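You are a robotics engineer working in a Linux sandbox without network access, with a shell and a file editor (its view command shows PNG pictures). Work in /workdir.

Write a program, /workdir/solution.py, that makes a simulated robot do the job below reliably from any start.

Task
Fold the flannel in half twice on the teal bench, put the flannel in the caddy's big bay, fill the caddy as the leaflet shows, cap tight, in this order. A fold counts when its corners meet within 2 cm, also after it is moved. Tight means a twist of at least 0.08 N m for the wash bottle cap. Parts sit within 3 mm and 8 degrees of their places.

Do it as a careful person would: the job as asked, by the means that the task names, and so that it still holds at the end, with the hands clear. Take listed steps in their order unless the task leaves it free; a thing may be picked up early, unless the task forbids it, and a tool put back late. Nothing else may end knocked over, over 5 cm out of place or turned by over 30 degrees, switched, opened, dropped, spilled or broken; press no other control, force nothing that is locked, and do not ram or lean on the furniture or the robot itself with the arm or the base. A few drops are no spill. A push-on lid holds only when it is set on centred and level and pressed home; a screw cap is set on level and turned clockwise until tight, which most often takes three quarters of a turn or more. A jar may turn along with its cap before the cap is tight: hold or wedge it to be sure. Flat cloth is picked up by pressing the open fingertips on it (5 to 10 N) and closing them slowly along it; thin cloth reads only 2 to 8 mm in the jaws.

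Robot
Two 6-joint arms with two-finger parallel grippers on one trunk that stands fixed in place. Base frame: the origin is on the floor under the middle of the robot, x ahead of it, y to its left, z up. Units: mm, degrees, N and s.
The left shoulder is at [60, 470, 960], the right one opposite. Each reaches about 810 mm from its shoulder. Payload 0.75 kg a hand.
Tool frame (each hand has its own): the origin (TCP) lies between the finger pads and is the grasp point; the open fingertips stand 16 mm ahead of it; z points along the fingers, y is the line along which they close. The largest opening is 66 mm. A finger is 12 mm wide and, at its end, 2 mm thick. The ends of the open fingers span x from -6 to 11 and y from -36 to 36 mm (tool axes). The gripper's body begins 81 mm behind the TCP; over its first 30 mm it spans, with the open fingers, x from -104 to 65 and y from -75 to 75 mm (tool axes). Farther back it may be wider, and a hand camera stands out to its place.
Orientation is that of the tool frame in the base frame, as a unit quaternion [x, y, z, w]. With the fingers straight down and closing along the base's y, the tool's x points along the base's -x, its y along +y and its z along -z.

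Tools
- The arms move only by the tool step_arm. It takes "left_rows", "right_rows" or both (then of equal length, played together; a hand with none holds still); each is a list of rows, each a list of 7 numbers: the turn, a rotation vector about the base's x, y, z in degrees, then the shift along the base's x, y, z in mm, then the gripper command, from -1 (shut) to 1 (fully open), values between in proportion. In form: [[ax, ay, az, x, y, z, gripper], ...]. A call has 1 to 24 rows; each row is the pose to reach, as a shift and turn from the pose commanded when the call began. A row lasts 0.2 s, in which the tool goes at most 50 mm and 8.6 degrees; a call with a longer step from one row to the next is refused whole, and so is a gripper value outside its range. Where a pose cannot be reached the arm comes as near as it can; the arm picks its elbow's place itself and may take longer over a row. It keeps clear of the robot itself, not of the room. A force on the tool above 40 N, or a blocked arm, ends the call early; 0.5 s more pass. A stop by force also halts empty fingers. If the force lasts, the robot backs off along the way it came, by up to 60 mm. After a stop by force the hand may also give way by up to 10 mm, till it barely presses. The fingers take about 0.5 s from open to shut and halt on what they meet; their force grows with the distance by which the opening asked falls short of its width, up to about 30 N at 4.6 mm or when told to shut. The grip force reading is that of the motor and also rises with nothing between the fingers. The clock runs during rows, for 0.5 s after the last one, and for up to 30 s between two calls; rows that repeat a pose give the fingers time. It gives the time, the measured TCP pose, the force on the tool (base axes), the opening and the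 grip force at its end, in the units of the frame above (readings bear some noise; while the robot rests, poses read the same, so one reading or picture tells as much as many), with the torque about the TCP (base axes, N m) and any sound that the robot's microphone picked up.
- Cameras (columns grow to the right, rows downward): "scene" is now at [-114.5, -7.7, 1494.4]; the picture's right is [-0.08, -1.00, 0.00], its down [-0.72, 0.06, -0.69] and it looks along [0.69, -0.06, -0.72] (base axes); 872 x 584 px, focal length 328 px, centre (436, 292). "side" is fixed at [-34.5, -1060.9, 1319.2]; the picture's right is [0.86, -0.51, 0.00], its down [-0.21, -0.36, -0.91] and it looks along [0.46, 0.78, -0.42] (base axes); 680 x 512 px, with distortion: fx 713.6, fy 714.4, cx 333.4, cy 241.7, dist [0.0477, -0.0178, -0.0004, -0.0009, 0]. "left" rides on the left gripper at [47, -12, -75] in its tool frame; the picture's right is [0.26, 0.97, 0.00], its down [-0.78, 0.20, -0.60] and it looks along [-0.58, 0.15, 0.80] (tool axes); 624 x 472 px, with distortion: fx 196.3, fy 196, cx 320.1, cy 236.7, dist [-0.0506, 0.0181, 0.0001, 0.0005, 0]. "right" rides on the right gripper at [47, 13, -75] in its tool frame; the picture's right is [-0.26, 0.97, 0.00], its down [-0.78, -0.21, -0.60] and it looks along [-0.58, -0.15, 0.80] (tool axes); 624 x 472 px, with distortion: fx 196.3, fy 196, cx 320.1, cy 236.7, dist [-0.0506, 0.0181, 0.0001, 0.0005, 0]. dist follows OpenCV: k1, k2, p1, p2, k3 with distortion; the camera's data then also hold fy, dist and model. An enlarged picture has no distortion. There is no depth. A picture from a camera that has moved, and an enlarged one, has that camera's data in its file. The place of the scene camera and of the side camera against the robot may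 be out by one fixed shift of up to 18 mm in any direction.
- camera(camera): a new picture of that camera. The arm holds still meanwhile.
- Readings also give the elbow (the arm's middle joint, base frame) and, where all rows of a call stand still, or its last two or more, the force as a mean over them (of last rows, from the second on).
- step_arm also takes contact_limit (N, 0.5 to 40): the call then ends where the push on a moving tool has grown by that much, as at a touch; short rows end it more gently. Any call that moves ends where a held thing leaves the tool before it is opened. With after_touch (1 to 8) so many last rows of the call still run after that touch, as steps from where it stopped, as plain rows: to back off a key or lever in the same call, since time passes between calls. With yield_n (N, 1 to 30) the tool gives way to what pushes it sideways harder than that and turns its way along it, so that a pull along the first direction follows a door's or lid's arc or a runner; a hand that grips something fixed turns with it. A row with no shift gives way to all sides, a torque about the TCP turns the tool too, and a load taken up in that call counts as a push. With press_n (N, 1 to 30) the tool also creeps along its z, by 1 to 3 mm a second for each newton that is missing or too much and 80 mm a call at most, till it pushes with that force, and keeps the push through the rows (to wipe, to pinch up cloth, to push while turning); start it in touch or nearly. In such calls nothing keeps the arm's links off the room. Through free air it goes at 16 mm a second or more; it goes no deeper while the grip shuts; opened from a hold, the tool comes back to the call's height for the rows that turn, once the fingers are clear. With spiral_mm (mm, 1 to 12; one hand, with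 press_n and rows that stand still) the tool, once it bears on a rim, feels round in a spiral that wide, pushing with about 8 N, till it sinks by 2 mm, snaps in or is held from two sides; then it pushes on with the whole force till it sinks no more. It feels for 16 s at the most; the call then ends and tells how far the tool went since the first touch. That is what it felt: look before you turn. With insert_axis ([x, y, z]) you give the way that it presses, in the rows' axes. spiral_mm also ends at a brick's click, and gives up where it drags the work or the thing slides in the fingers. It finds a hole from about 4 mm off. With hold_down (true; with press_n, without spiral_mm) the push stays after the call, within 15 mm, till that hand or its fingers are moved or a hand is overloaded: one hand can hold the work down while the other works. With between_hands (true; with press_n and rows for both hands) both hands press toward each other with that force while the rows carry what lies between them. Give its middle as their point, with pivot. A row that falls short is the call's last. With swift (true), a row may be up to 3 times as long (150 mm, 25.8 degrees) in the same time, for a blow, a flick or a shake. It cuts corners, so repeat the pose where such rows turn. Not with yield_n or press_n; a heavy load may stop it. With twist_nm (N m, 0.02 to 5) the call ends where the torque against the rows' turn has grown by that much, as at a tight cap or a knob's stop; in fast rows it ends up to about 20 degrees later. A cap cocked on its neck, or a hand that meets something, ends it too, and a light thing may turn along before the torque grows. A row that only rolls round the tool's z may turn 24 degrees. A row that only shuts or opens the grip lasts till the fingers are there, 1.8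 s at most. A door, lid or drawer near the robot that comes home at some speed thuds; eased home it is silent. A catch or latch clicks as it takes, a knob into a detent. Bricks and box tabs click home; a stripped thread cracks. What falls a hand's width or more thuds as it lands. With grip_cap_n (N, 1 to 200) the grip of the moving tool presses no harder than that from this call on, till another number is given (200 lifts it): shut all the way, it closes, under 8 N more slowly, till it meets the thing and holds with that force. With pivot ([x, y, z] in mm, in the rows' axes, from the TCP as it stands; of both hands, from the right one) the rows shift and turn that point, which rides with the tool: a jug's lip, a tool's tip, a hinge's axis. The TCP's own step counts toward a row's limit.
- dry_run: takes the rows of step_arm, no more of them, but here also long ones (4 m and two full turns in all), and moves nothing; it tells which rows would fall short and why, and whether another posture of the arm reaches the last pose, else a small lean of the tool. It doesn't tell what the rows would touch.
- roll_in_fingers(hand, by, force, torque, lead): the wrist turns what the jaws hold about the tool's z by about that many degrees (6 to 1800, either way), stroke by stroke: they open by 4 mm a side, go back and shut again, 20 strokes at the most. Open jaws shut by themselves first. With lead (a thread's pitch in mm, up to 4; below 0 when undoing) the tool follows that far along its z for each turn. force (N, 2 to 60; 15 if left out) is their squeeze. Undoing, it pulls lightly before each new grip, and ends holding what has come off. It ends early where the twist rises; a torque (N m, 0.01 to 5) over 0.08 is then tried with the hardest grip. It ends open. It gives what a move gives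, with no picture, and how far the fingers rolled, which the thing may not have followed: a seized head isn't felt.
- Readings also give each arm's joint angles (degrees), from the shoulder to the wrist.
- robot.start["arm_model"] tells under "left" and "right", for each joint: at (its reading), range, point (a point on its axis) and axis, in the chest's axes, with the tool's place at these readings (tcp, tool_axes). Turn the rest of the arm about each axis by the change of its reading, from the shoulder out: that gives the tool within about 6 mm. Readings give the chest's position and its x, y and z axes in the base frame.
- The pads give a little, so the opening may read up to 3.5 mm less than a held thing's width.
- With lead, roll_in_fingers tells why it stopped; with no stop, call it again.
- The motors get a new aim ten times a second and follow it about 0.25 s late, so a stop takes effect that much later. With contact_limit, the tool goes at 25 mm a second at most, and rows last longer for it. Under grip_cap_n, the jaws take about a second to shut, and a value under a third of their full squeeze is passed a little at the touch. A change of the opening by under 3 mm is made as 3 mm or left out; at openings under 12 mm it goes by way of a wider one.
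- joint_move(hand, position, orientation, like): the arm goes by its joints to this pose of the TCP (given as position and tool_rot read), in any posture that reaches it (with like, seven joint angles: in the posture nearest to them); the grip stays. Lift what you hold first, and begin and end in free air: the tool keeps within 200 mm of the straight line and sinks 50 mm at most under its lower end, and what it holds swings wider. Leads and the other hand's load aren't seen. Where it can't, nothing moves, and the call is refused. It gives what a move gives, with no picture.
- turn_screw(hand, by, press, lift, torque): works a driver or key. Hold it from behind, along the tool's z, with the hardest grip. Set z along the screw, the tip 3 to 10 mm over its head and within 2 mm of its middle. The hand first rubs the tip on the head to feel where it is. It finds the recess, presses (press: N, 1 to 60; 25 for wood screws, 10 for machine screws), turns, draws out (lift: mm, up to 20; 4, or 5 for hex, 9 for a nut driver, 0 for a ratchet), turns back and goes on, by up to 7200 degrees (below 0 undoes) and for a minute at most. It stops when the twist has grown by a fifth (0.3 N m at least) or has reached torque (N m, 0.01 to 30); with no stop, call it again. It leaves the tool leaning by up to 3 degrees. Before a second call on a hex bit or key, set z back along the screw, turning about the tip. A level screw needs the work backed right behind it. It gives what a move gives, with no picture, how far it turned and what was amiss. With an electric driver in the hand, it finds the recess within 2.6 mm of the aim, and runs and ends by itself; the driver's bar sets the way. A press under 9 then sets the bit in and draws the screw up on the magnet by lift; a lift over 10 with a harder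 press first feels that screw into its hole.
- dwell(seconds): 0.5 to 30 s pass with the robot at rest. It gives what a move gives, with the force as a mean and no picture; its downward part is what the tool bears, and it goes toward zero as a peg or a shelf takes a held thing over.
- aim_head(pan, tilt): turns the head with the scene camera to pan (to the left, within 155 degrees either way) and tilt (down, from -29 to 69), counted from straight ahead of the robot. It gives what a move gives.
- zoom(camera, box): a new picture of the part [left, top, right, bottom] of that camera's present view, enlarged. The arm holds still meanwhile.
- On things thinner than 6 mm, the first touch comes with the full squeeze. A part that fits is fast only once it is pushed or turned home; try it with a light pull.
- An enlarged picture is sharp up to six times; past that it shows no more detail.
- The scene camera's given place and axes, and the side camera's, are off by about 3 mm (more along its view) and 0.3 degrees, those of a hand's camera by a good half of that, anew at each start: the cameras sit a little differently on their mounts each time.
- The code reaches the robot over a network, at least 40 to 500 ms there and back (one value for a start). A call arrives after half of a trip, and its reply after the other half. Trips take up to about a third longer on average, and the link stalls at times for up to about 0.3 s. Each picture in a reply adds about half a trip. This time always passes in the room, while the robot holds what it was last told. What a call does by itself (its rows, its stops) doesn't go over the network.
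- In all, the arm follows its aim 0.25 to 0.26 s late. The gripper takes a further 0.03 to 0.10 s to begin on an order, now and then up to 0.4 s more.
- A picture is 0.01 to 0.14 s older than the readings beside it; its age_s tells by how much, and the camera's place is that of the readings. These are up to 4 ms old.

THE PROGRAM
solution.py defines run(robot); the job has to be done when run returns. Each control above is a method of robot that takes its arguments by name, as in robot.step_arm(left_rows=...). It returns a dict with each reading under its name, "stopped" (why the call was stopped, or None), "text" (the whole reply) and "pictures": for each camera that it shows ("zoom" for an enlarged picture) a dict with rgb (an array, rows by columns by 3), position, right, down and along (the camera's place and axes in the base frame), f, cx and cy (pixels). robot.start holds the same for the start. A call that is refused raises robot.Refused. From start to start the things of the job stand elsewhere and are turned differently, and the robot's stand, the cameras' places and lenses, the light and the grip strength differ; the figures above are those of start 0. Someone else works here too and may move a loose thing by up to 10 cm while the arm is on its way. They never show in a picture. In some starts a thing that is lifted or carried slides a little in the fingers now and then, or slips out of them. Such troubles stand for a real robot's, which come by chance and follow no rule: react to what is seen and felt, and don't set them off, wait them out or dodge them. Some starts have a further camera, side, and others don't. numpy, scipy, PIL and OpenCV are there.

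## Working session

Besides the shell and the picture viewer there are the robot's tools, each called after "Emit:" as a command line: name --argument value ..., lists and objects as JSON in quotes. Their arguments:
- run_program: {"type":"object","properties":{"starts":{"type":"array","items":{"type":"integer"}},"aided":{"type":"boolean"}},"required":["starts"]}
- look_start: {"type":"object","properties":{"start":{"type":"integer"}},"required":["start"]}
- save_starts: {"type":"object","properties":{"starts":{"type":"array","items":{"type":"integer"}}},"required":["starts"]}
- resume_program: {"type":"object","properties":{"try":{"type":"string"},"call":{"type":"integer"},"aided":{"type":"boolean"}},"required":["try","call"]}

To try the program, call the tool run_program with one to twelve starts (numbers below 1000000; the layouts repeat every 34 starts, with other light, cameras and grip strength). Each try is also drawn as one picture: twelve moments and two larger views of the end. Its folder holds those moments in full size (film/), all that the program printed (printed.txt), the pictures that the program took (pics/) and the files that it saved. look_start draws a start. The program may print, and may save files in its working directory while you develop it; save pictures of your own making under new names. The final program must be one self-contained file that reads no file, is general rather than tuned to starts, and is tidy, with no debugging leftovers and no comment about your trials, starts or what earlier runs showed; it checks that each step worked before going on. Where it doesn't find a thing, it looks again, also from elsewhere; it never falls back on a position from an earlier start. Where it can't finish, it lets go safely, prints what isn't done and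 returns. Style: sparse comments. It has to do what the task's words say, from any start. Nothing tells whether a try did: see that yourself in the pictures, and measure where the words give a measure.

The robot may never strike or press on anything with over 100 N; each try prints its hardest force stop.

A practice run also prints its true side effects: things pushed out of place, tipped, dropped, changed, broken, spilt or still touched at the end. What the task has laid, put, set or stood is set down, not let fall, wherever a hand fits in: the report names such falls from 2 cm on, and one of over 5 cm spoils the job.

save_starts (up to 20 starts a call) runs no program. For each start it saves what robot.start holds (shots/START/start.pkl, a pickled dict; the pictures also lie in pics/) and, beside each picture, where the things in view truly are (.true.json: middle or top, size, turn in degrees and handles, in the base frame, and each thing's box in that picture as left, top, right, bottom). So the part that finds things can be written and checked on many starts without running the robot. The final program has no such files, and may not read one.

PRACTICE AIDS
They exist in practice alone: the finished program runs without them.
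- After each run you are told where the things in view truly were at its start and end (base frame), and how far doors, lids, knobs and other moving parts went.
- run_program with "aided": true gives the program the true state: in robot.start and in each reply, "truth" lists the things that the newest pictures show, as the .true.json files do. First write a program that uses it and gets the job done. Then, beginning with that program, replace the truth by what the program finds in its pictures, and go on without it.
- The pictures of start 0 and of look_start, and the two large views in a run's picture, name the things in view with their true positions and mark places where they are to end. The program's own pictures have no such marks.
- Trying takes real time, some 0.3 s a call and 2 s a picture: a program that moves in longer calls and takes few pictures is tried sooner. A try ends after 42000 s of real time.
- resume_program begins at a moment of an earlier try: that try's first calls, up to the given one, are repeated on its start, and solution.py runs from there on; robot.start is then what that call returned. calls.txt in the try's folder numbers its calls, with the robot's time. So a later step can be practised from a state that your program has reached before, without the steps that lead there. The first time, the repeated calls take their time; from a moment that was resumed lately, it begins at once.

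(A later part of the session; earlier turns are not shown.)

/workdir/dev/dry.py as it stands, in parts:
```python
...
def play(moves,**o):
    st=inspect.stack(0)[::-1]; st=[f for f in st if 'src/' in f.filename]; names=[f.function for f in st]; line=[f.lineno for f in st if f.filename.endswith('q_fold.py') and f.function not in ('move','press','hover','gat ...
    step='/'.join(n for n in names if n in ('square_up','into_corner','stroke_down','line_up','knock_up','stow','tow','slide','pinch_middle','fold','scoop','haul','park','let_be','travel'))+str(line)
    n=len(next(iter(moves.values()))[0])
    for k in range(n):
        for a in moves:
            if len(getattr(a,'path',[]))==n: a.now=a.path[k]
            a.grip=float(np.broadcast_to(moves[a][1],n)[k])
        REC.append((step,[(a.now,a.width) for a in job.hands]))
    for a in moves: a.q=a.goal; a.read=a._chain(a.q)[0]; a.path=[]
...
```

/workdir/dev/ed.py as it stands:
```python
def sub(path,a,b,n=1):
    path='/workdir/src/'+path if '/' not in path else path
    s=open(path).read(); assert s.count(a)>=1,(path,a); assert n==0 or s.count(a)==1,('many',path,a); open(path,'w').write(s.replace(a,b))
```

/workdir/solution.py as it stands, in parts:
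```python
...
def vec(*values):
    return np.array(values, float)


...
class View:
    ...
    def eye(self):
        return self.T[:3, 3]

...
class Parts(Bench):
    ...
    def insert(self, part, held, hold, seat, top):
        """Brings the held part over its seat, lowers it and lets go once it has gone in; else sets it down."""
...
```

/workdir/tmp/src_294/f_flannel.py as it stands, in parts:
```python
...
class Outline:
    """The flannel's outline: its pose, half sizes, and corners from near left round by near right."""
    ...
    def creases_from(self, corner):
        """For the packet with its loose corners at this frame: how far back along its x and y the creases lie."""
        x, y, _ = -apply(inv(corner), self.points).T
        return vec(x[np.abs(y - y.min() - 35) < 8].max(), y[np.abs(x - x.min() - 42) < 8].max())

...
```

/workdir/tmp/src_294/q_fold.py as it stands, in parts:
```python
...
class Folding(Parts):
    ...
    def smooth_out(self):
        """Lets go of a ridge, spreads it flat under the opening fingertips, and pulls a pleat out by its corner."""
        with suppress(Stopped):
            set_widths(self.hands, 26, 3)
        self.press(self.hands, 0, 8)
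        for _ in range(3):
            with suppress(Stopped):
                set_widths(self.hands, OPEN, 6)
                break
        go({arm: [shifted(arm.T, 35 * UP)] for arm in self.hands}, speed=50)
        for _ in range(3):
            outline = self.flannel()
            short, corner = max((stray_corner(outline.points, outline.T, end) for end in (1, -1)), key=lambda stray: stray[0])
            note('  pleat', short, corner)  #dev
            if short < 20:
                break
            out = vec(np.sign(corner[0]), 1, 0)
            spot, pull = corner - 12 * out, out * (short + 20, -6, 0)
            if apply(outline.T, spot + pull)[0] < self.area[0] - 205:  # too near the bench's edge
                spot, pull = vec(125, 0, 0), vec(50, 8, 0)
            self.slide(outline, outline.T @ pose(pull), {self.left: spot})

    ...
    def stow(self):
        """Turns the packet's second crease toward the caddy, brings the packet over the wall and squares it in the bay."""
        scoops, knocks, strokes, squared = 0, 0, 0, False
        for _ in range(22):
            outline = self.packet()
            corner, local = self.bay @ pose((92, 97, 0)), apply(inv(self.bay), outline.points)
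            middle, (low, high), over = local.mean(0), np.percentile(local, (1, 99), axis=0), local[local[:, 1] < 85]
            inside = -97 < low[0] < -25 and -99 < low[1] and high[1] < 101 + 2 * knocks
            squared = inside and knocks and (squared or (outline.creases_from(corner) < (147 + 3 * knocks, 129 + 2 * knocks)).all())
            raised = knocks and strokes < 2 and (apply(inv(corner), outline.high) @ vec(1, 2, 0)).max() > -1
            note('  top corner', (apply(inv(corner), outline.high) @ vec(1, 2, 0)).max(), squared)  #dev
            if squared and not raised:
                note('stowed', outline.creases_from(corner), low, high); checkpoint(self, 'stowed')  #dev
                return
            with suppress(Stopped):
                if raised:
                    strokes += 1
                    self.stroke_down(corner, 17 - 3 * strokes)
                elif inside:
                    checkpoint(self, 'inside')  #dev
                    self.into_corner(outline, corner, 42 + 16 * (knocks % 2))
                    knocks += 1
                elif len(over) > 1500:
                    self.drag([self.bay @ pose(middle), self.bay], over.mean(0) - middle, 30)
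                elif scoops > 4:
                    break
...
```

```bash
cd /workdir && sed -n 186,203p src/b_arm.py; sed -n 283,333p src/b_arm.py; grep -n joint_move src/*.py; cat src/y_job.py src/z_main.py
```

```text
        self.trend, self.bias, self.push, self.adrift = np.zeros(6), np.zeros(6), 0.0, True
        self.command, self.aim, self.goal = self._chain(self.q + self._lead(self.q))[0], self.T, self.q

    def sync(self):
        """In free air: sets the commanded pose outright, if a stop has left it unknown, and bends a straight elbow."""
        if not self.adrift:
            return
        self.rest()
        T = self.commands([self.raised(self.aim, -99)])[0]
        half = rotvec_of(T[:3, :3]) / 2
        quaternion = np.r_[unit(half) * np.sin(norm(half)), np.cos(norm(half))]
        try:
            self.take(self.robot.joint_move(hand=self.side, position=T[:3, 3].tolist(), orientation=quaternion.tolist(),
                                             like=self.value("joint angles").tolist()))
        except self.robot.Refused:
            return self.rest()
        self.command, self.aim, self.goal, self.adrift = T, self.T, self.q, False

def play(moves, **options):
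    """Sends commanded poses and grips, the same number for each arm."""
    arms = list(moves)
    count = len(moves[arms[0]][0])
    rows = {arm: [] for arm in arms}
    last = {arm: arm.command for arm in arms}
    for k in range(count):
        steps = {arm: gap(moves[arm][0][k], last[arm]) for arm in arms}
        parts = int(max(max(norm(d[:3]) / 49, norm(d[3:]) / (8.4 * DEG)) for d in steps.values())) + 1
        for arm in arms:
            grip = np.broadcast_to(moves[arm][1], count)[k]
            rows[arm] += [(nudged(last[arm], steps[arm] * (i + 1) / parts), grip) for i in range(parts)]
            last[arm] = moves[arm][0][k]
    for first in range(0, len(rows[arms[0]]), 24):
        call = {}
        for arm in arms:
            batch = [(gap(T, arm.command), grip) for T, grip in rows[arm][first:first + 24]]
            call[f"{arm.side}_rows"] = [[float(v) for v in (*np.degrees(d[3:]), *d[:3], grip)] for d, grip in batch]
        reply = arms[0].robot.step_arm(**call, **options)
        stop = reply["stopped"] or next((name for name in reply if "out of reach" in name), None)
        for arm in arms:
            arm.take(reply)
            arm.command, arm.grip = rows[arm][first:first + 24][-1]
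            if norm(gap(arm.command, arm.read) * vec(1, 1, 1, 200, 200, 200)) > 70:
                stop = stop or f"the {arm.side} hand did not get there"
        if stop:
            for arm in arms:
                arm.rest()
            raise Stopped(stop)


def go(stops, speed=200.0, width=None, trim=False, **options):
    """Moves each arm in straight lines through its tool poses, in step, easing out at the last."""
    paths = {arm: [arm.aim] for arm in stops}
    legs = list(zip(*stops.values()))
    for leg in legs:
        steps = {arm: gap(T, paths[arm][-1]) for arm, T in zip(stops, leg)}
        shift, turn = (max(norm(d[part]) for d in steps.values()) for part in (slice(3), slice(3, 6)))
        count = int(max(shift / (0.2 * speed), turn / (min(7.5, speed / 15) * DEG))) + 1
        shares = np.arange(1, count + 1) / count
        if leg is legs[-1] and max(shift, 200 * turn) / count > 10:
            shares = np.r_[shares[:-1], 1 - 0.4 / count, 1 - 0.12 / count, 1 - 0.02 / count, 1]
        for arm, path in paths.items():
            path += [nudged(path[-1], steps[arm] * s) for s in shares]
    play({arm: (arm.commands(path[1:], trim), arm.grip_for(width)) for arm, path in paths.items()}, **options)


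def set_widths(arms, width, rows=1, **options):
    """Moves the fingers, over so many rows, with the arms still."""
    play({arm: ([arm.command] * rows, np.linspace(arm.grip, arm.grip_for(width), rows + 1)[1:])
          for arm in arms}, **options)
src/b_arm.py:198:            self.take(self.robot.joint_move(hand=self.side, position=T[:3, 3].tolist(), orientation=quaternion.tolist(),
# ---------------------------------------------------------------- the job

class Job(Folding):
    def steps(self):
        return [("make out the bench", self.get_ready), ("fold the flannel twice", self.fold_twice),
                ("put it in the big bay", self.stow), ("fill the caddy", self.fill), ("screw the cap on tight", self.cap_bottle)]

    def attempt(self, step):
        """Runs a step. Returns what kept it from working, if anything did."""
        try:
            step()
        except (Trouble, self.robot.Refused, ValueError, np.linalg.LinAlgError) as trouble:
            note('TROUBLE', traceback.format_exc())  #dev
            return trouble
        return None

    def do(self, steps):
        for k, (_, step) in enumerate(steps):
            for _ in range(3):
                trouble = self.attempt(step)
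                if not trouble:
                    break
                self.stand_back()
            else:
                print(f"Not done: {'; '.join(name for name, _ in steps[k:])} ({trouble})")
                return
        self.stand_back()

    def stand_back(self):
        for step in (self.unload, self.let_be, self.park_both):
            self.attempt(step)
def run(robot):
    job = Job(robot)
    job.do(job.steps())
```

```bash
cd /workdir/dev && cat > /tmp/e.py <<'E'
from ed import sub
sub('q_fold.py', "if short < 20:", "if short < 14:")
sub('f_flannel.py', '''how far back along its x and y the creases lie."""''', '''how far back along its x and y the creases lie,
        and how far back along x any layer reaches."""''')
sub('f_flannel.py', "y[np.abs(x - x.min() - 42) < 8].max())", "y[np.abs(x - x.min() - 42) < 8].max(), x.max())")
sub('q_fold.py', "< (147 + 3 * knocks, 129 + 2 * knocks)).all())", "< vec(147, 129, 153) + knocks * vec(3, 2, 5)).all())")
sub('q_fold.py', "strokes < 2 and", "strokes < 4 and")
sub('q_fold.py', "17 - 3 * strokes)", "11 + 3 * (strokes % 2))")
E
python3 - < /tmp/e.py && cd .. && ./build.py final && diff tmp/final_294.py solution.py; cat > /tmp/m.py <<'E'
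import sys; sys.path.insert(0,'/workdir/dev')
from lib import *
R=pickle.load(open('/workdir/tmp/tc3.pkl','rb'))
print(sorted([(round(float(Outline(np.c_[r[-1]['P'],np.zeros(len(r[-1]['P']))]).creases_from(np.eye(4))[2])),r[-1]['s']) for r in R])[::-1][:10])
E
python3 /tmp/m.py; python3 -c "import solution"
```

```text
2261 lines
1170c1170,1171
<         """For the packet with its loose corners at this frame: how far back along its x and y the creases lie."""
---
>         """For the packet with its loose corners at this frame: how far back along its x and y the creases lie,
>         and how far back along x any layer reaches."""
1172c1173
<         return vec(x[np.abs(y - y.min() - 35) < 8].max(), y[np.abs(x - x.min() - 42) < 8].max())
---
>         return vec(x[np.abs(y - y.min() - 35) < 8].max(), y[np.abs(x - x.min() - 42) < 8].max(), x.max())
1936c1937
<             if short < 20:
---
>             if short < 14:
2195,2196c2196,2197
<             squared = inside and knocks and (squared or (outline.creases_from(corner) < (147 + 3 * knocks, 129 + 2 * knocks)).all())
<             raised = knocks and strokes < 2 and (apply(inv(corner), outline.high) @ vec(1, 2, 0)).max() > -1
---
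>             squared = inside and knocks and (squared or (outline.creases_from(corner) < vec(147, 129, 153) + knocks * vec(3, 2, 5)).all())
>             raised = knocks and strokes < 4 and (apply(inv(corner), outline.high) @ vec(1, 2, 0)).max() > -1
2202c2203
<                     self.stroke_down(corner, 17 - 3 * strokes)
---
>                     self.stroke_down(corner, 11 + 3 * (strokes % 2))
[(169, 1110), (162, 1109), (160, 1132), (155, 1119), (155, 1100), (154, 1123), (152, 1115), (152, 1090), (151, 1107), (150, 1120)]
```

Emit:
run_program --starts '[1134,1135,1136,1137,1138,1139,1140,1141,1142,1143]'

```text
start 1134: the program ran to its end; ended at 876 s after 420 calls; force stops 0; side effects: none; picture: runs/295_start1134/film.png
truly, at the start (base frame, mm): flannel middle [404.0, 316.0, 741.0], its own corners [[228.0, 450.0, 741.0], [269.0, 151.0, 741.0], [571.0, 186.0, 741.0], [529.0, 486.0, 743.0]], 100% lying open; teal bench top [570.0, 130.0, 740.0], turned -90.0 degrees; caddy's big bay top [501.0, -20.0, 748.0], turned -90.0 degrees; velvet record brush middle [287.0, -282.0, 758.0], turned 177.0 degrees; record wash bottle middle [432.0, -247.0, 780.0], turned 91.0 degrees; record weight middle [525.0, -363.0, 758.0], turned 155.0 degrees; spindle adapter middle [508.0, -288.0, 749.0], turned 152.0 degrees; spindle adapter middle [608.0, -189.0, 749.0], turned 125.0 degrees; stylus brush middle [255.0, -187.0, 760.0], turned 74.0 degrees; wash bottle cap middle [344.0, -208.0, 749.0], turned 55.0 degrees; record care caddy middle [435.0, -20.0, 761.0], turned -90.0 degrees; brush stand middle [545.0, -185.0, 749.0], turned 180.0 degrees; leaflet middle [747.0, 121.0, 873.0], turned -84.0 degrees
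truly, at the end (base frame, mm): flannel middle [523.0, 18.0, 756.0], its own corners [[594.0, 63.0, 749.0], [592.0, 75.0, 751.0], [593.0, 74.0, 749.0], [585.0, 62.0, 751.0]], 24% lying open; teal bench top [570.0, 130.0, 740.0], turned -90.0 degrees; caddy's big bay top [502.0, -19.0, 748.0], turned -90.0 degrees; velvet record brush middle [306.0, 18.0, 772.0], turned -90.0 degrees; record wash bottle middle [308.0, -83.0, 794.0], turned 180.0 degrees; record weight middle [368.0, 42.0, 772.0], turned -162.0 degrees; spindle adapter middle [367.0, -22.0, 781.0], turned -163.0 degrees; spindle adapter middle [368.0, -22.0, 763.0], turned 156.0 degrees; stylus brush middle [373.0, -83.0, 774.0], turned 57.0 degrees; wash bottle cap middle [308.0, -83.0, 829.0], turned 69.0 degrees

start 1135: the program ran to its end; ended at 847 s after 413 calls; force stops 0; side effects: none; picture: runs/295_start1135/film.png
truly, at the start (base frame, mm): flannel middle [407.0, 221.0, 741.0], its own corners [[224.0, 346.0, 741.0], [281.0, 50.0, 741.0], [580.0, 100.0, 741.0], [523.0, 397.0, 743.0]], 100% lying open; teal bench top [520.0, 80.0, 740.0], turned -90.0 degrees; caddy's big bay top [451.0, -70.0, 748.0], turned -90.0 degrees; velvet record brush middle [253.0, -323.0, 758.0], turned 102.0 degrees; record wash bottle middle [326.0, -277.0, 780.0], turned -84.0 degrees; record weight middle [357.0, -422.0, 758.0], turned 125.0 degrees; spindle adapter middle [404.0, -323.0, 749.0], turned 5.0 degrees; spindle adapter middle [646.0, -256.0, 749.0], turned -81.0 degrees; stylus brush middle [387.0, -259.0, 760.0], turned 34.0 degrees; wash bottle cap middle [611.0, -397.0, 749.0], turned 51.0 degrees; record care caddy middle [385.0, -70.0, 761.0], turned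 -90.0 degrees; leaflet middle [683.0, 13.0, 873.0], turned -87.0 degrees; brush stand middle [495.0, -235.0, 749.0], turned 180.0 degrees
truly, at the end (base frame, mm): flannel middle [474.0, -34.0, 755.0], its own corners [[543.0, 24.0, 749.0], [539.0, 26.0, 750.0], [542.0, 25.0, 749.0], [543.0, 19.0, 759.0]], 23% lying open; teal bench top [520.0, 80.0, 740.0], turned -90.0 degrees; caddy's big bay top [452.0, -70.0, 748.0], turned -90.0 degrees; velvet record brush middle [256.0, -33.0, 772.0], turned -90.0 degrees; record wash bottle middle [258.0, -134.0, 794.0], turned -1.0 degrees; record weight middle [317.0, -9.0, 772.0], turned 166.0 degrees; spindle adapter middle [318.0, -74.0, 763.0], turned 95.0 degrees; spindle adapter middle [317.0, -74.0, 781.0], turned -96.0 degrees; stylus brush middle [323.0, -134.0, 774.0], turned 133.0 degrees; wash bottle cap middle [258.0, -134.0, 829.0], turned 95.0 degrees; brush stand middle [495.0, -235.0, 749.0], turned 180.0 degrees

start 1136: the program ran to its end; ended at 755 s after 399 calls; force stops 0; side effects: none; picture: runs/295_start1136/film.png
truly, at the start (base frame, mm): flannel middle [460.0, 183.0, 741.0], its own corners [[253.0, 264.0, 741.0], [375.0, -12.0, 741.0], [655.0, 105.0, 744.0], [534.0, 381.0, 743.0]], 100% lying open; teal bench top [570.0, -20.0, 740.0], turned -90.0 degrees; caddy's big bay top [501.0, -170.0, 748.0], turned -90.0 degrees; velvet record brush middle [311.0, -475.0, 758.0], turned -177.0 degrees; record wash bottle middle [419.0, -541.0, 780.0], turned 42.0 degrees; record weight middle [484.0, -365.0, 758.0], turned -95.0 degrees; spindle adapter middle [546.0, -468.0, 749.0], turned 155.0 degrees; spindle adapter middle [284.0, -338.0, 749.0],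 turned -162.0 degrees; stylus brush middle [744.0, -343.0, 760.0], turned -31.0 degrees; wash bottle cap middle [661.0, -367.0, 749.0], turned 115.0 degrees; record care caddy middle [435.0, -170.0, 761.0], turned -90.0 degrees; brush stand middle [545.0, -335.0, 749.0], turned -180.0 degrees
truly, at the end (base frame, mm): flannel middle [524.0, -135.0, 755.0], its own corners [[593.0, -74.0, 749.0], [587.0, -74.0, 753.0], [592.0, -74.0, 751.0], [590.0, -74.0, 750.0]], 24% lying open; teal bench top [570.0, -20.0, 740.0], turned -90.0 degrees; caddy's big bay top [502.0, -170.0, 748.0], turned -90.0 degrees; velvet record brush middle [316.0, -141.0, 782.0], turned -92.0 degrees; record wash bottle middle [419.0, -541.0, 780.0], turned 42.0 degrees; record weight middle [367.0, -110.0, 772.0], turned -62.0 degrees; spindle adapter middle [367.0, -173.0, 781.0], turned -160.0 degrees; spindle adapter middle [367.0, -174.0, 763.0], turned -152.0 degrees; stylus brush middle [373.0, -233.0, 774.0], turned -46.0 degrees; wash bottle cap middle [661.0, -367.0, 749.0], turned 115.0 degrees; brush stand middle [545.0, -335.0, 749.0], turned -180.0 degrees; record care caddy middle [435.0, -170.0, 761.0], turned -90.0 degrees
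Not done: fill the caddy; screw the cap on tight (the velvet brush could not be picked up)

start 1137: the program ran to its end; ended at 820 s after 415 calls; force stops 0; side effects: none; picture: runs/295_start1137/film.png
truly, at the start (base frame, mm): flannel middle [414.0, 344.0, 741.0], its own corners [[254.0, 497.0, 741.0], [261.0, 195.0, 741.0], [565.0, 197.0, 741.0], [557.0, 499.0, 743.0]], 100% lying open; teal bench top [570.0, 130.0, 740.0], turned -90.0 degrees; caddy's big bay top [501.0, -20.0, 748.0], turned -90.0 degrees; velvet record brush middle [275.0, -199.0, 758.0], turned -90.0 degrees; record wash bottle middle [458.0, -365.0, 780.0], turned -154.0 degrees; record weight middle [426.0, -211.0, 758.0], turned -7.0 degrees; spindle adapter middle [407.0, -293.0, 749.0], turned -106.0 degrees; spindle adapter middle [500.0, -294.0, 749.0], turned 142.0 degrees; stylus brush middle [687.0, -267.0, 760.0], turned -93.0 degrees; wash bottle cap middle [323.0, -340.0, 749.0], turned 97.0 degrees; record care caddy middle [435.0, -20.0, 761.0], turned -90.0 degrees; brush stand middle [545.0, -185.0, 749.0], turned 180.0 degrees
truly, at the end (base frame, mm): flannel middle [524.0, 16.0, 757.0], its own corners [[594.0, 73.0, 749.0], [586.0, 76.0, 763.0], [582.0, 76.0, 749.0], [588.0, 75.0, 751.0]], 23% lying open; teal bench top [570.0, 130.0, 740.0], turned -90.0 degrees; caddy's big bay top [502.0, -20.0, 748.0], turned -90.0 degrees; velvet record brush middle [305.0, 17.0, 772.0], turned -90.0 degrees; record wash bottle middle [308.0, -84.0, 794.0], turned -91.0 degrees; record weight middle [367.0, 40.0, 772.0], turned 16.0 degrees; spindle adapter middle [368.0, -23.0, 781.0], turned -76.0 degrees; spindle adapter middle [367.0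, -23.0, 763.0], turned -174.0 degrees; stylus brush middle [373.0, -84.0, 774.0], turned -63.0 degrees; wash bottle cap middle [308.0, -84.0, 829.0], turned 131.0 degrees; brush stand middle [545.0, -185.0, 749.0], turned 180.0 degrees

start 1138: the program ran to its end; ended at 783 s after 396 calls; force stops 0; side effects: none; picture: runs/295_start1138/film.png
truly, at the start (base frame, mm): flannel middle [510.0, 160.0, 741.0], its own corners [[379.0, 338.0, 741.0], [333.0, 40.0, 741.0], [633.0, -12.0, 741.0], [678.0, 287.0, 743.0]], 100% lying open; teal bench top [620.0, -20.0, 740.0], turned -90.0 degrees; caddy's big bay top [551.0, -170.0, 748.0], turned -90.0 degrees; velvet record brush middle [442.0, -346.0, 758.0], turned -96.0 degrees; record wash bottle middle [411.0, -506.0, 780.0], turned -2.0 degrees; record weight middle [733.0, -388.0, 758.0], turned -34.0 degrees; spindle adapter middle [727.0, -311.0, 749.0], turned -153.0 degrees; spindle adapter middle [557.0, -454.0, 749.0], turned 125.0 degrees; stylus brush middle [323.0, -355.0, 760.0], turned 174.0 degrees; wash bottle cap middle [648.0, -427.0, 749.0], turned 108.0 degrees; record care caddy middle [485.0, -170.0, 761.0], turned -90.0 degrees; brush stand middle [595.0, -335.0, 749.0], turned 180.0 degrees
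truly, at the end (base frame, mm): flannel middle [577.0, -136.0, 755.0], its own corners [[644.0, -76.0, 749.0], [644.0, -73.0, 750.0], [644.0, -74.0, 749.0], [644.0, -76.0, 750.0]], 24% lying open; teal bench top [620.0, -20.0, 740.0], turned -90.0 degrees; caddy's big bay top [553.0, -169.0, 748.0], turned -90.0 degrees; velvet record brush middle [357.0, -132.0, 772.0], turned -90.0 degrees; record wash bottle middle [359.0, -233.0, 794.0], turned -2.0 degrees; record weight middle [418.0, -109.0, 772.0], turned 9.0 degrees; spindle adapter middle [418.0, -172.0, 763.0], turned -91.0 degrees; spindle adapter middle [419.0, -173.0, 781.0], turned 170.0 degrees; stylus brush middle [424.0, -232.0, 774.0], turned 175.0 degrees; wash bottle cap middle [359.0, -233.0, 829.0], turned 151.0 degrees; brush stand middle [595.0, -335.0, 749.0], turned 180.0 degrees; record care caddy middle [486.0, -169.0, 761.0], turned -90.0 degrees

start 1139: the program ran to its end; ended at 743 s after 405 calls; force stops 0; side effects: none; picture: runs/295_start1139/film.png
truly, at the start (base frame, mm): flannel middle [463.0, 261.0, 741.0], its own corners [[316.0, 427.0, 741.0], [298.0, 126.0, 741.0], [600.0, 101.0, 741.0], [619.0, 403.0, 743.0]], 100% lying open; teal bench top [570.0, 30.0, 740.0], turned -90.0 degrees; caddy's big bay top [501.0, -120.0, 748.0], turned -90.0 degrees; velvet record brush middle [268.0, -326.0, 758.0], turned -71.0 degrees; record wash bottle middle [352.0, -278.0, 780.0], turned 9.0 degrees; record weight middle [451.0, -300.0, 758.0], turned 75.0 degrees; spindle adapter middle [560.0, -449.0, 749.0], turned 130.0 degrees; spindle adapter middle [363.0, -364.0, 749.0], turned 143.0 degrees; stylus brush middle [491.0, -452.0, 760.0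], turned 109.0 degrees; wash bottle cap middle [665.0, -250.0, 749.0], turned -16.0 degrees; record care caddy middle [435.0, -120.0, 761.0], turned -90.0 degrees; brush stand middle [545.0, -285.0, 749.0], turned 180.0 degrees
truly, at the end (base frame, mm): flannel middle [528.0, -84.0, 756.0], its own corners [[594.0, -26.0, 749.0], [593.0, -24.0, 750.0], [591.0, -25.0, 749.0], [591.0, -27.0, 754.0]], 22% lying open; teal bench top [570.0, 30.0, 740.0], turned -90.0 degrees; caddy's big bay top [502.0, -120.0, 748.0], turned -90.0 degrees; velvet record brush middle [306.0, -84.0, 772.0], turned -90.0 degrees; record wash bottle middle [308.0, -184.0, 794.0], turned 89.0 degrees; record weight middle [368.0, -60.0, 772.0], turned 90.0 degrees; spindle adapter middle [367.0, -124.0, 781.0], turned 177.0 degrees; spindle adapter middle [368.0, -124.0, 763.0], turned 173.0 degrees; stylus brush middle [374.0, -183.0, 774.0], turned 153.0 degrees; wash bottle cap middle [308.0, -184.0, 829.0], turned 13.0 degrees; brush stand middle [545.0, -285.0, 749.0], turned 180.0 degrees

start 1140: the program ran to its end; ended at 845 s after 417 calls; force stops 0; side effects: none; picture: runs/295_start1140/film.png
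truly, at the start (base frame, mm): flannel middle [422.0, 201.0, 741.0], its own corners [[274.0, 366.0, 741.0], [258.0, 65.0, 741.0], [561.0, 42.0, 741.0], [577.0, 344.0, 743.0]], 100% lying open; teal bench top [570.0, 30.0, 740.0], turned -90.0 degrees; caddy's big bay top [501.0, -120.0, 748.0], turned -90.0 degrees; velvet record brush middle [360.0, -385.0, 758.0], turned 19.0 degrees; record wash bottle middle [697.0, -412.0, 780.0], turned 4.0 degrees; record weight middle [394.0, -280.0, 758.0], turned -38.0 degrees; spindle adapter middle [485.0, -509.0, 749.0], turned -12.0 degrees; spindle adapter middle [556.0, -444.0, 749.0], turned -123.0 degrees; stylus brush middle [543.0, -384.0, 760.0], turned -149.0 degrees; wash bottle cap middle [659.0, -267.0, 749.0], turned -161.0 degrees; record care caddy middle [435.0, -120.0, 761.0], turned -90.0 degrees; brush stand middle [545.0, -285.0, 749.0], turned -180.0 degrees
truly, at the end (base frame, mm): flannel middle [524.0, -85.0, 754.0], its own corners [[594.0, -26.0, 749.0], [590.0, -24.0, 753.0], [591.0, -24.0, 751.0], [594.0, -25.0, 750.0]], 24% lying open; teal bench top [570.0, 30.0, 740.0], turned -90.0 degrees; caddy's big bay top [502.0, -119.0, 748.0], turned -90.0 degrees; velvet record brush middle [306.0, -83.0, 772.0], turned 90.0 degrees; record wash bottle middle [309.0, -182.0, 794.0], turned 90.0 degrees; record weight middle [368.0, -59.0, 772.0], turned -9.0 degrees; spindle adapter middle [368.0, -123.0, 781.0], turned 32.0 degrees; spindle adapter middle [368.0, -123.0, 763.0], turned -49.0 degrees; stylus brush middle [373.0, -183.0, 774.0], turned -119.0 degrees; wash bottle cap middle [309.0, -182.0, 829.0], turned -132.0 degrees; brush stand middle [545.0, -285.0, 749.0], turned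 -180.0 degrees

start 1141: the program ran to its end; ended at 1102 s after 529 calls; force stops 0; side effects: none; picture: runs/295_start1141/film.png
truly, at the start (base frame, mm): flannel middle [423.0, 195.0, 741.0], its own corners [[233.0, 310.0, 741.0], [306.0, 17.0, 741.0], [602.0, 84.0, 741.0], [529.0, 377.0, 743.0]], 100% lying open; teal bench top [570.0, 30.0, 740.0], turned -90.0 degrees; caddy's big bay top [501.0, -120.0, 748.0], turned -90.0 degrees; velvet record brush middle [398.0, -279.0, 758.0], turned -23.0 degrees; record wash bottle middle [674.0, -456.0, 780.0], turned -155.0 degrees; record weight middle [672.0, -331.0, 758.0], turned 15.0 degrees; spindle adapter middle [539.0, -457.0, 749.0], turned 115.0 degrees; spindle adapter middle [516.0, -359.0, 749.0], turned 95.0 degrees; stylus brush middle [482.0, -425.0, 760.0], turned -82.0 degrees; wash bottle cap middle [291.0, -382.0, 749.0], turned 40.0 degrees; record care caddy middle [435.0, -120.0, 761.0], turned -90.0 degrees
truly, at the end (base frame, mm): flannel middle [529.0, -79.0, 755.0], its own corners [[598.0, -25.0, 749.0], [593.0, -22.0, 753.0], [598.0, -23.0, 749.0], [597.0, -25.0, 751.0]], 22% lying open; teal bench top [570.0, 30.0, 740.0], turned -90.0 degrees; caddy's big bay top [506.0, -118.0, 748.0], turned -90.0 degrees; velvet record brush middle [311.0, -82.0, 772.0], turned 90.0 degrees; record wash bottle middle [312.0, -182.0, 794.0], turned -90.0 degrees; record weight middle [372.0, -58.0, 772.0], turned 60.0 degrees; spindle adapter middle [372.0, -122.0, 781.0], turned 156.0 degrees; spindle adapter middle [371.0, -123.0, 763.0], turned 122.0 degrees; stylus brush middle [378.0, -182.0, 774.0], turned -37.0 degrees; wash bottle cap middle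 [312.0, -182.0, 829.0], turned 70.0 degrees; brush stand middle [545.0, -285.0, 749.0], turned 180.0 degrees

start 1142: the program ran to its end; ended at 923 s after 477 calls; force stops 0; side effects: none; picture: runs/295_start1142/film.png
truly, at the start (base frame, mm): flannel middle [503.0, 263.0, 741.0], its own corners [[349.0, 423.0, 741.0], [344.0, 121.0, 741.0], [647.0, 109.0, 741.0], [653.0, 411.0, 743.0]], 100% lying open; teal bench top [620.0, 80.0, 740.0], turned -90.0 degrees; caddy's big bay top [551.0, -70.0, 748.0], turned -90.0 degrees; velvet record brush middle [325.0, -317.0, 758.0], turned -158.0 degrees; record wash bottle middle [547.0, -338.0, 780.0], turned -28.0 degrees; record weight middle [412.0, -226.0, 758.0], turned 37.0 degrees; spindle adapter middle [522.0, -241.0, 749.0], turned -5.0 degrees; spindle adapter middle [615.0, -374.0, 749.0], turned -8.0 degrees; stylus brush middle [662.0, -252.0, 760.0], turned -11.0 degrees; wash bottle cap middle [611.0, -441.0, 749.0], turned -178.0 degrees; brush stand middle [595.0, -235.0, 749.0], turned 180.0 degrees; record care caddy middle [485.0, -70.0, 761.0], turned -90.0 degrees
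truly, at the end (base frame, mm): flannel middle [571.0, -33.0, 755.0], its own corners [[645.0, 27.0, 749.0], [629.0, 27.0, 757.0], [636.0, 27.0, 752.0], [629.0, 27.0, 749.0]], 24% lying open; teal bench top [620.0, 80.0, 740.0], turned -90.0 degrees; caddy's big bay top [553.0, -69.0, 748.0], turned -90.0 degrees; velvet record brush middle [357.0, -33.0, 772.0], turned -90.0 degrees; record wash bottle middle [360.0, -133.0, 794.0], turned 89.0 degrees; record weight middle [419.0, -8.0, 772.0], turned 57.0 degrees; spindle adapter middle [419.0, -72.0, 763.0], turned 8.0 degrees; spindle adapter middle [419.0, -73.0, 781.0], turned 36.0 degrees; stylus brush middle [425.0, -133.0, 774.0], turned 19.0 degrees; wash bottle cap middle [360.0, -133.0, 829.0], turned -135.0 degrees

start 1143: the program ran to its end; ended at 888 s after 462 calls; force stops 0; side effects: none; picture: runs/295_start1143/film.png
truly, at the start (base frame, mm): flannel middle [445.0, 311.0, 741.0], its own corners [[260.0, 433.0, 741.0], [321.0, 138.0, 741.0], [620.0, 193.0, 741.0], [559.0, 489.0, 743.0]], 100% lying open; teal bench top [570.0, 130.0, 740.0], turned -90.0 degrees; caddy's big bay top [501.0, -20.0, 748.0], turned -90.0 degrees; velvet record brush middle [395.0, -309.0, 758.0], turned -171.0 degrees; record wash bottle middle [291.0, -369.0, 780.0], turned -159.0 degrees; record weight middle [514.0, -371.0, 758.0], turned 170.0 degrees; spindle adapter middle [566.0, -266.0, 749.0], turned 96.0 degrees; spindle adapter middle [694.0, -199.0, 749.0], turned -53.0 degrees; stylus brush middle [599.0, -180.0, 760.0], turned -164.0 degrees; wash bottle cap middle [402.0, -213.0, 749.0], turned -20.0 degrees; record care caddy middle [435.0, -20.0, 761.0],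 turned -90.0 degrees; brush stand middle [545.0, -185.0, 749.0], turned -180.0 degrees
truly, at the end (base frame, mm): flannel middle [522.0, 21.0, 757.0], its own corners [[592.0, 75.0, 749.0], [591.0, 77.0, 754.0], [591.0, 76.0, 752.0], [585.0, 76.0, 751.0]], 23% lying open; teal bench top [570.0, 130.0, 740.0], turned -90.0 degrees; caddy's big bay top [501.0, -19.0, 748.0], turned -90.0 degrees; velvet record brush middle [304.0, 17.0, 772.0], turned -90.0 degrees; record wash bottle middle [308.0, -85.0, 794.0], turned -90.0 degrees; record weight middle [366.0, 40.0, 772.0], turned -138.0 degrees; spindle adapter middle [367.0, -23.0, 781.0], turned 141.0 degrees; spindle adapter middle [367.0, -24.0, 763.0], turned -48.0 degrees; stylus brush middle [374.0, -84.0, 774.0], turned -149.0 degrees; wash bottle cap middle [308.0, -85.0, 829.0], turned 14.0 degrees
```

```bash
cd /workdir/dev && cat hz.py | head -12; sed -n 325,399p ../runs/295_start1136/calls.txt | awk '{printf "%s:%s:%s ", $1,$2,substr($4,1,4)}'; python3 hz.py 295_1136 7 270 640 760; sed -n 231,400p ../src/p_parts.py | grep -v '#dev'
```

```text
# hz.py RUN_start cols w t0 t1 : all zooms between two times
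from lib import *
r,s=map(int,sys.argv[1].split('_')); cols,w,t0,t1=map(int,sys.argv[2:6]); d=run_dir(r,s)
calls=[l.split() for l in open(d+'/calls.txt') if 'zoom' in l]
fs=sorted(glob.glob(d+'/pics/*_zoom.png'),key=lambda f:int(os.path.basename(f).split('_')[0]))
print(len(calls),len(fs))
P=[(c,f) for c,f in zip(calls,fs) if t0<=float(c[1])<=t1]
save(montage([cv2.resize(cv2.imread(f),(w,int(w*.75)),interpolation=cv2.INTER_AREA) for c,f in P],cols,['%s %ss %s'%(c[0],c[1],os.path.basename(f)[:4]) for c,f in P],1.0))
325:635.2:zoom 326:636.6:step 327:638.0:step 328:639.1:step 329:639.3:zoom 330:640.6:step 331:641.5:step 332:642.4:step 333:643.7:step 334:644.8:step 335:647.7:step 336:649.2:step 337:650.7:step 338:651.7:join 339:653.6:step 340:653.8:zoom 341:656.7:step 342:656.9:zoom 343:662.1:step 344:662.3:zoom 345:666.0:step 346:666.2:zoom 347:669.0:step 348:669.2:zoom 349:672.0:step 350:672.2:zoom 351:677.1:step 352:677.3:zoom 353:679.3:step 354:679.5:zoom 355:682.4:step 356:682.6:zoom 357:685.1:step 358:685.4:zoom 359:688.4:step 360:688.5:zoom 361:692.3:step 362:692.5:zoom 363:696.6:step 364:696.9:zoom 365:700.5:step 366:700.7:zoom 367:703.6:step 368:703.8:zoom 369:706.6:step 370:706.9:zoom 371:710.1:step 372:710.3:zoom 373:712.9:step 374:713.0:zoom 375:716.1:step 376:716.3:zoom 377:719.8:step 378:720.0:zoom 379:722.4:step 380:722.6:zoom 381:726.8:step 382:727.0:zoom 383:730.6:step 384:730.8:zoom 385:733.6:step 386:733.8:zoom 387:736.7:step 388:736.9:zoom 389:740.0:step 390:740.2:zoom 391:742.9:step 392:743.1:zoom 393:745.5:step 394:745.7:zoom 395:748.0:step 396:748.2:zoom 397:750.7:step 398:750.9:zoom 399:755.0:step 76 76
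    def pick(self, part, target, near=None):
        """Takes a part so that it can be brought to the target. The load is then: part, pose in the hand, hold."""
        arm = self.right
        for _ in range(6):
            if part.T is None and not self.search([part], near):
                raise Trouble(f"the {part.name} was not found")
            ways = self.grasps(part)
            if not ways:
                near, part.T = part.T[:3, 3], None
                continue
            cost, G, hold = min(((cost + min(self.placings(part, inv(G), hold[1], target)[0], 100), G, hold)
                                 for cost, G, hold in ways[:25]), key=lambda way: way[0])
            opening, near = min(hold[1] + 18, OPEN), apply(part.T, part.kind.middle)
            above = max(part.kind.height - hold[0], 15 * lies(part.T)) + 14
            self.travel(part.T @ G @ pose((0, 0, -above - 30)), width=opening)
            if not self.still_fits(part, G, 6):
                continue
            arm.go(part.T @ G @ pose((0, 0, -above)), speed=80, trim=True)
            if not self.still_fits(part, G, 2):
                continue
            arm.go(part.T @ G, speed=50, trim=True)
            arm.settle(part.T @ G, PAD, within=1.2, depth=1.5, turn=2.0, tries=4)
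            held = inv(arm.T) @ part.T
            arm.set_width(hold[1] + 5)
            arm.set_width(0, grip_cap_n=hold[3])
            if abs(arm.width - hold[1] + 1) < 4:
                self.load, part.T = (part, shifted(held, vec(0, -apply(held, UP * hold[0])[1], 0)), hold), None
                return
            self.let_go(part, hold)
        raise Trouble(f"the {part.name} could not be picked up")

    def let_go(self, part, hold):
        arm, self.load = self.right, None
        arm.set_width(min(hold[1] + 9, OPEN), 2)
        arm.go(arm.aim @ pose((0, 0, -(part.kind.height - hold[0] + 25))), speed=60)

    def held_now(self, part, held, around):
        """Looks at the held part and at these points. Returns the view, and the part's pose in the hand."""
        arm = self.right
        view = arm.look(np.r_[apply(arm.T @ held, widened(part.kind.box, 8)), around])
        seen = self.in_hand(part, view, held)
        if seen is None and arm.width < 10:
            raise Stopped("the fingers hold nothing")
        held = held if seen is None else seen
        view.hide(apply(view.tool @ held, part.kind.points), 5)
        return view, held

    def insert(self, part, held, hold, seat, top):
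        """Brings the held part over its seat, lowers it and lets go once it has gone in; else sets it down."""
        arm = self.right
        if part.keel:
            return self.roll_over(part, held, hold)
        cost, target = self.placings(part, held, hold[1], self.caddy @ seat)
        if cost == np.inf or not hold[2] and abs(held[1, 2]) > 0.1:
            return self.set_down(part, held, hold)
        seat = inv(self.caddy) @ target
        over = top - seat[2, 3]
        self.travel(shifted(target, UP * (over + 12)) @ inv(held), apply(held, part.kind.bulk), speed=130)
        for aside in (0, 0, -2.5, 2.5, 0):
            view, held = self.held_now(part, held, apply(target, ring(80, 0)))
            caddy = self.caddy_in(view)
            if caddy is None:
                caddy = self.regain_caddy(part, held)
                self.travel(shifted(caddy @ seat, UP * (over + 12)) @ inv(held), apply(held, part.kind.bulk))
            target = shifted(caddy @ seat, aside * toward(arm.facing))
            foot, ready = held[:3, 3], shifted(target, UP * (over + 3)) @ inv(held)
            arm.go(ready, speed=40, trim=True)
            arm.settle(ready, foot, within=1.0, depth=1.5, turn=1.2)
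            if norm((apply(arm.T, foot) - target[:3, 3])[:2]) > 4:
                continue
            arm.go(shifted(target, UP * max(over - 8, -1)) @ inv(held), speed=25, trim=True)
            if apply(arm.T, foot)[2] - target[2, 3] < over - 4:
                arm.go(shifted(target, -2 * UP) @ inv(held), speed=35)
                if np.abs(apply(arm.T, foot) - target[:3, 3]).max() < 4:
                    part.seat = seat
                    return self.let_go(part, hold)
            arm.go(shifted(target, UP * (over + 7)) @ inv(held), speed=40)
        self.set_down(part, held, hold)

    def regain_caddy(self, part, held):
        """With a part in the hand: finds the caddy again in a wide view, or else with the scene camera."""
        view = self.right.look()
        view.hide(apply(view.tool @ held, part.kind.points), 5)
        caddy = self.caddy_in(view)
        if caddy is None:
            self.find_caddy()
        return self.caddy if caddy is None else caddy

    def free_spot(self, solids):
        spots = self.area + lattice((-120, -350, 0), (160, -170, 0), 20)
        room = np.min([solid.distance(spots + 10 * UP) for solid in solids], 0)
        far = np.linalg.norm((spots - self.right.shoulder)[:, :2], axis=1)
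        return spots[np.argmax(np.minimum(room, 90) - abs(far - 400) / 8)]

    def roll_over(self, part, held, hold):
        """Sets the held brush on the edge of its velvet, tipped so far that it settles on the velvet."""
        arm, kind, solids = self.right, part.kind, self.solids(part)
        tipped = pose(R=rot((-62 * part.keel * DEG, 0, 0))) @ pose(-kind.middle)
        low = min(apply(tipped, kind.points)[:, 2].min(), apply(tipped @ inv(held), BODY)[:, 2].min())
        turns = [flat_pose(*self.free_spot(solids)[:2], yaw) for yaw in range(0, 360, 15)]
        poses = [shifted(T, -low * UP) @ tipped @ inv(held) for T in turns]
        room = clearance(poses, np.r_[hand_points(OPEN), BODY - vec(0, 0, 50), apply(held, kind.bulk)], solids)
        best = np.argmin([self.awkwardness(shifted(T, 20 * UP)) + min(crowding(free), 500) for T, free in zip(poses, room)])
        self.travel(shifted(poses[best], 20 * UP), apply(held, kind.bulk), speed=130)
        arm.go(shifted(poses[best], 6 * UP), speed=40, trim=True)
        arm.go(poses[best], speed=25, trim=True)
        part.T, part.keel = turns[best] @ pose((0, 10 * part.keel, 0)), 0
        self.let_go(part, hold)

    def set_down(self, part, held, hold):
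        """Puts the held part on a free place of the bench where it is easy to take up again;
        on its side, unless it stood upright."""
        arm, kind, solids = self.right, part.kind, self.solids(part)
        spot, rest = self.free_spot(solids), np.eye(4)
        if not stands(arm.T @ held):
            rest = kind.on_side @ pose(R=rot(UP * -heading(held[2, :3]) * DEG))
        turns = [flat_pose(*spot[:2], arm.bearing(spot) + yaw) @ rest for yaw in range(-180, 180, 15)]
        room = clearance([T @ inv(held) for T in turns], hand_points(hold[1] + 10), solids)
        again = [grips(kind, T, hold)[0][1] if lies(T) else T @ inv(held) for T in turns]
        more = clearance(again, hand_points(hold[1] + 18), solids)
        target = turns[np.argmin([self.awkwardness(T @ inv(held)) + min(crowding(free), 500) + min(self.awkwardness(P) + crowding(then), 100)
                                  for T, free, P, then in zip(turns, room, again, more)])]
        self.travel(shifted(target, 20 * UP) @ inv(held), apply(held, kind.bulk), speed=130)
        held = self.held_now(part, held, ring(50, 0) + spot)[1]
        arm.go(shifted(target, 6 * UP) @ inv(held), speed=40, trim=True)
        arm.go(shifted(target, -2 * UP) @ inv(held), speed=25, trim=True)
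        part.T = target
        self.let_go(part, hold)

    def unload(self):
        if self.load:
            self.rise(self.right, self.right.aim[2, 3] - BENCH + 35)
            self.set_down(*self.load)

    def seated(self, part):
        """How far over its seat the part is seen to stand; None if it is not seen there."""
        self.known()
        view = self.right.look(np.r_[apply(part.T, part.kind.box), apply(self.caddy @ part.seat, ring(80, 0))])
        caddy = self.caddy_in(copy.copy(view))
        part.T = (self.caddy if caddy is None else caddy) @ part.seat
        planned, seen = part.T, self.closely(part, 2, view)
        if seen is None or norm((seen - planned)[:2, 3]) > 3:
            return None
        if part.name == "velvet brush" and (part.keel or falls_short(view, part.kind, planned) or aslant(view, part.kind, planned)):
            return None
        return seen[2, 3] - planned[2, 3]

    def put(self, name, seat, top):
        """Puts a part of this kind in a seat of the caddy, and sees that it is there."""
        arm, near = self.right, None
        part = min((part for part in self.parts if part.name == name and part.seat is None), key=lambda part: part.T is None)
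        for _ in range(8):
            try:
                self.unload()
                self.pick(part, self.caddy @ seat, near)
                arm.go(arm.raised(arm.aim, arm.aim[2, 3] - BENCH + 15), speed=50)
                self.insert(*self.load, seat, top)
            except Stopped:
                if not self.load or arm.width < 10:
                    near, part.T = apply(arm.T, PAD), None
                    part.seat = seat if norm((near - apply(self.caddy, seat[:3, 3]))[:2]) < 30 else None
                    self.let_go(part, HOLDS[name][0])
            if part.seat is not None:
```

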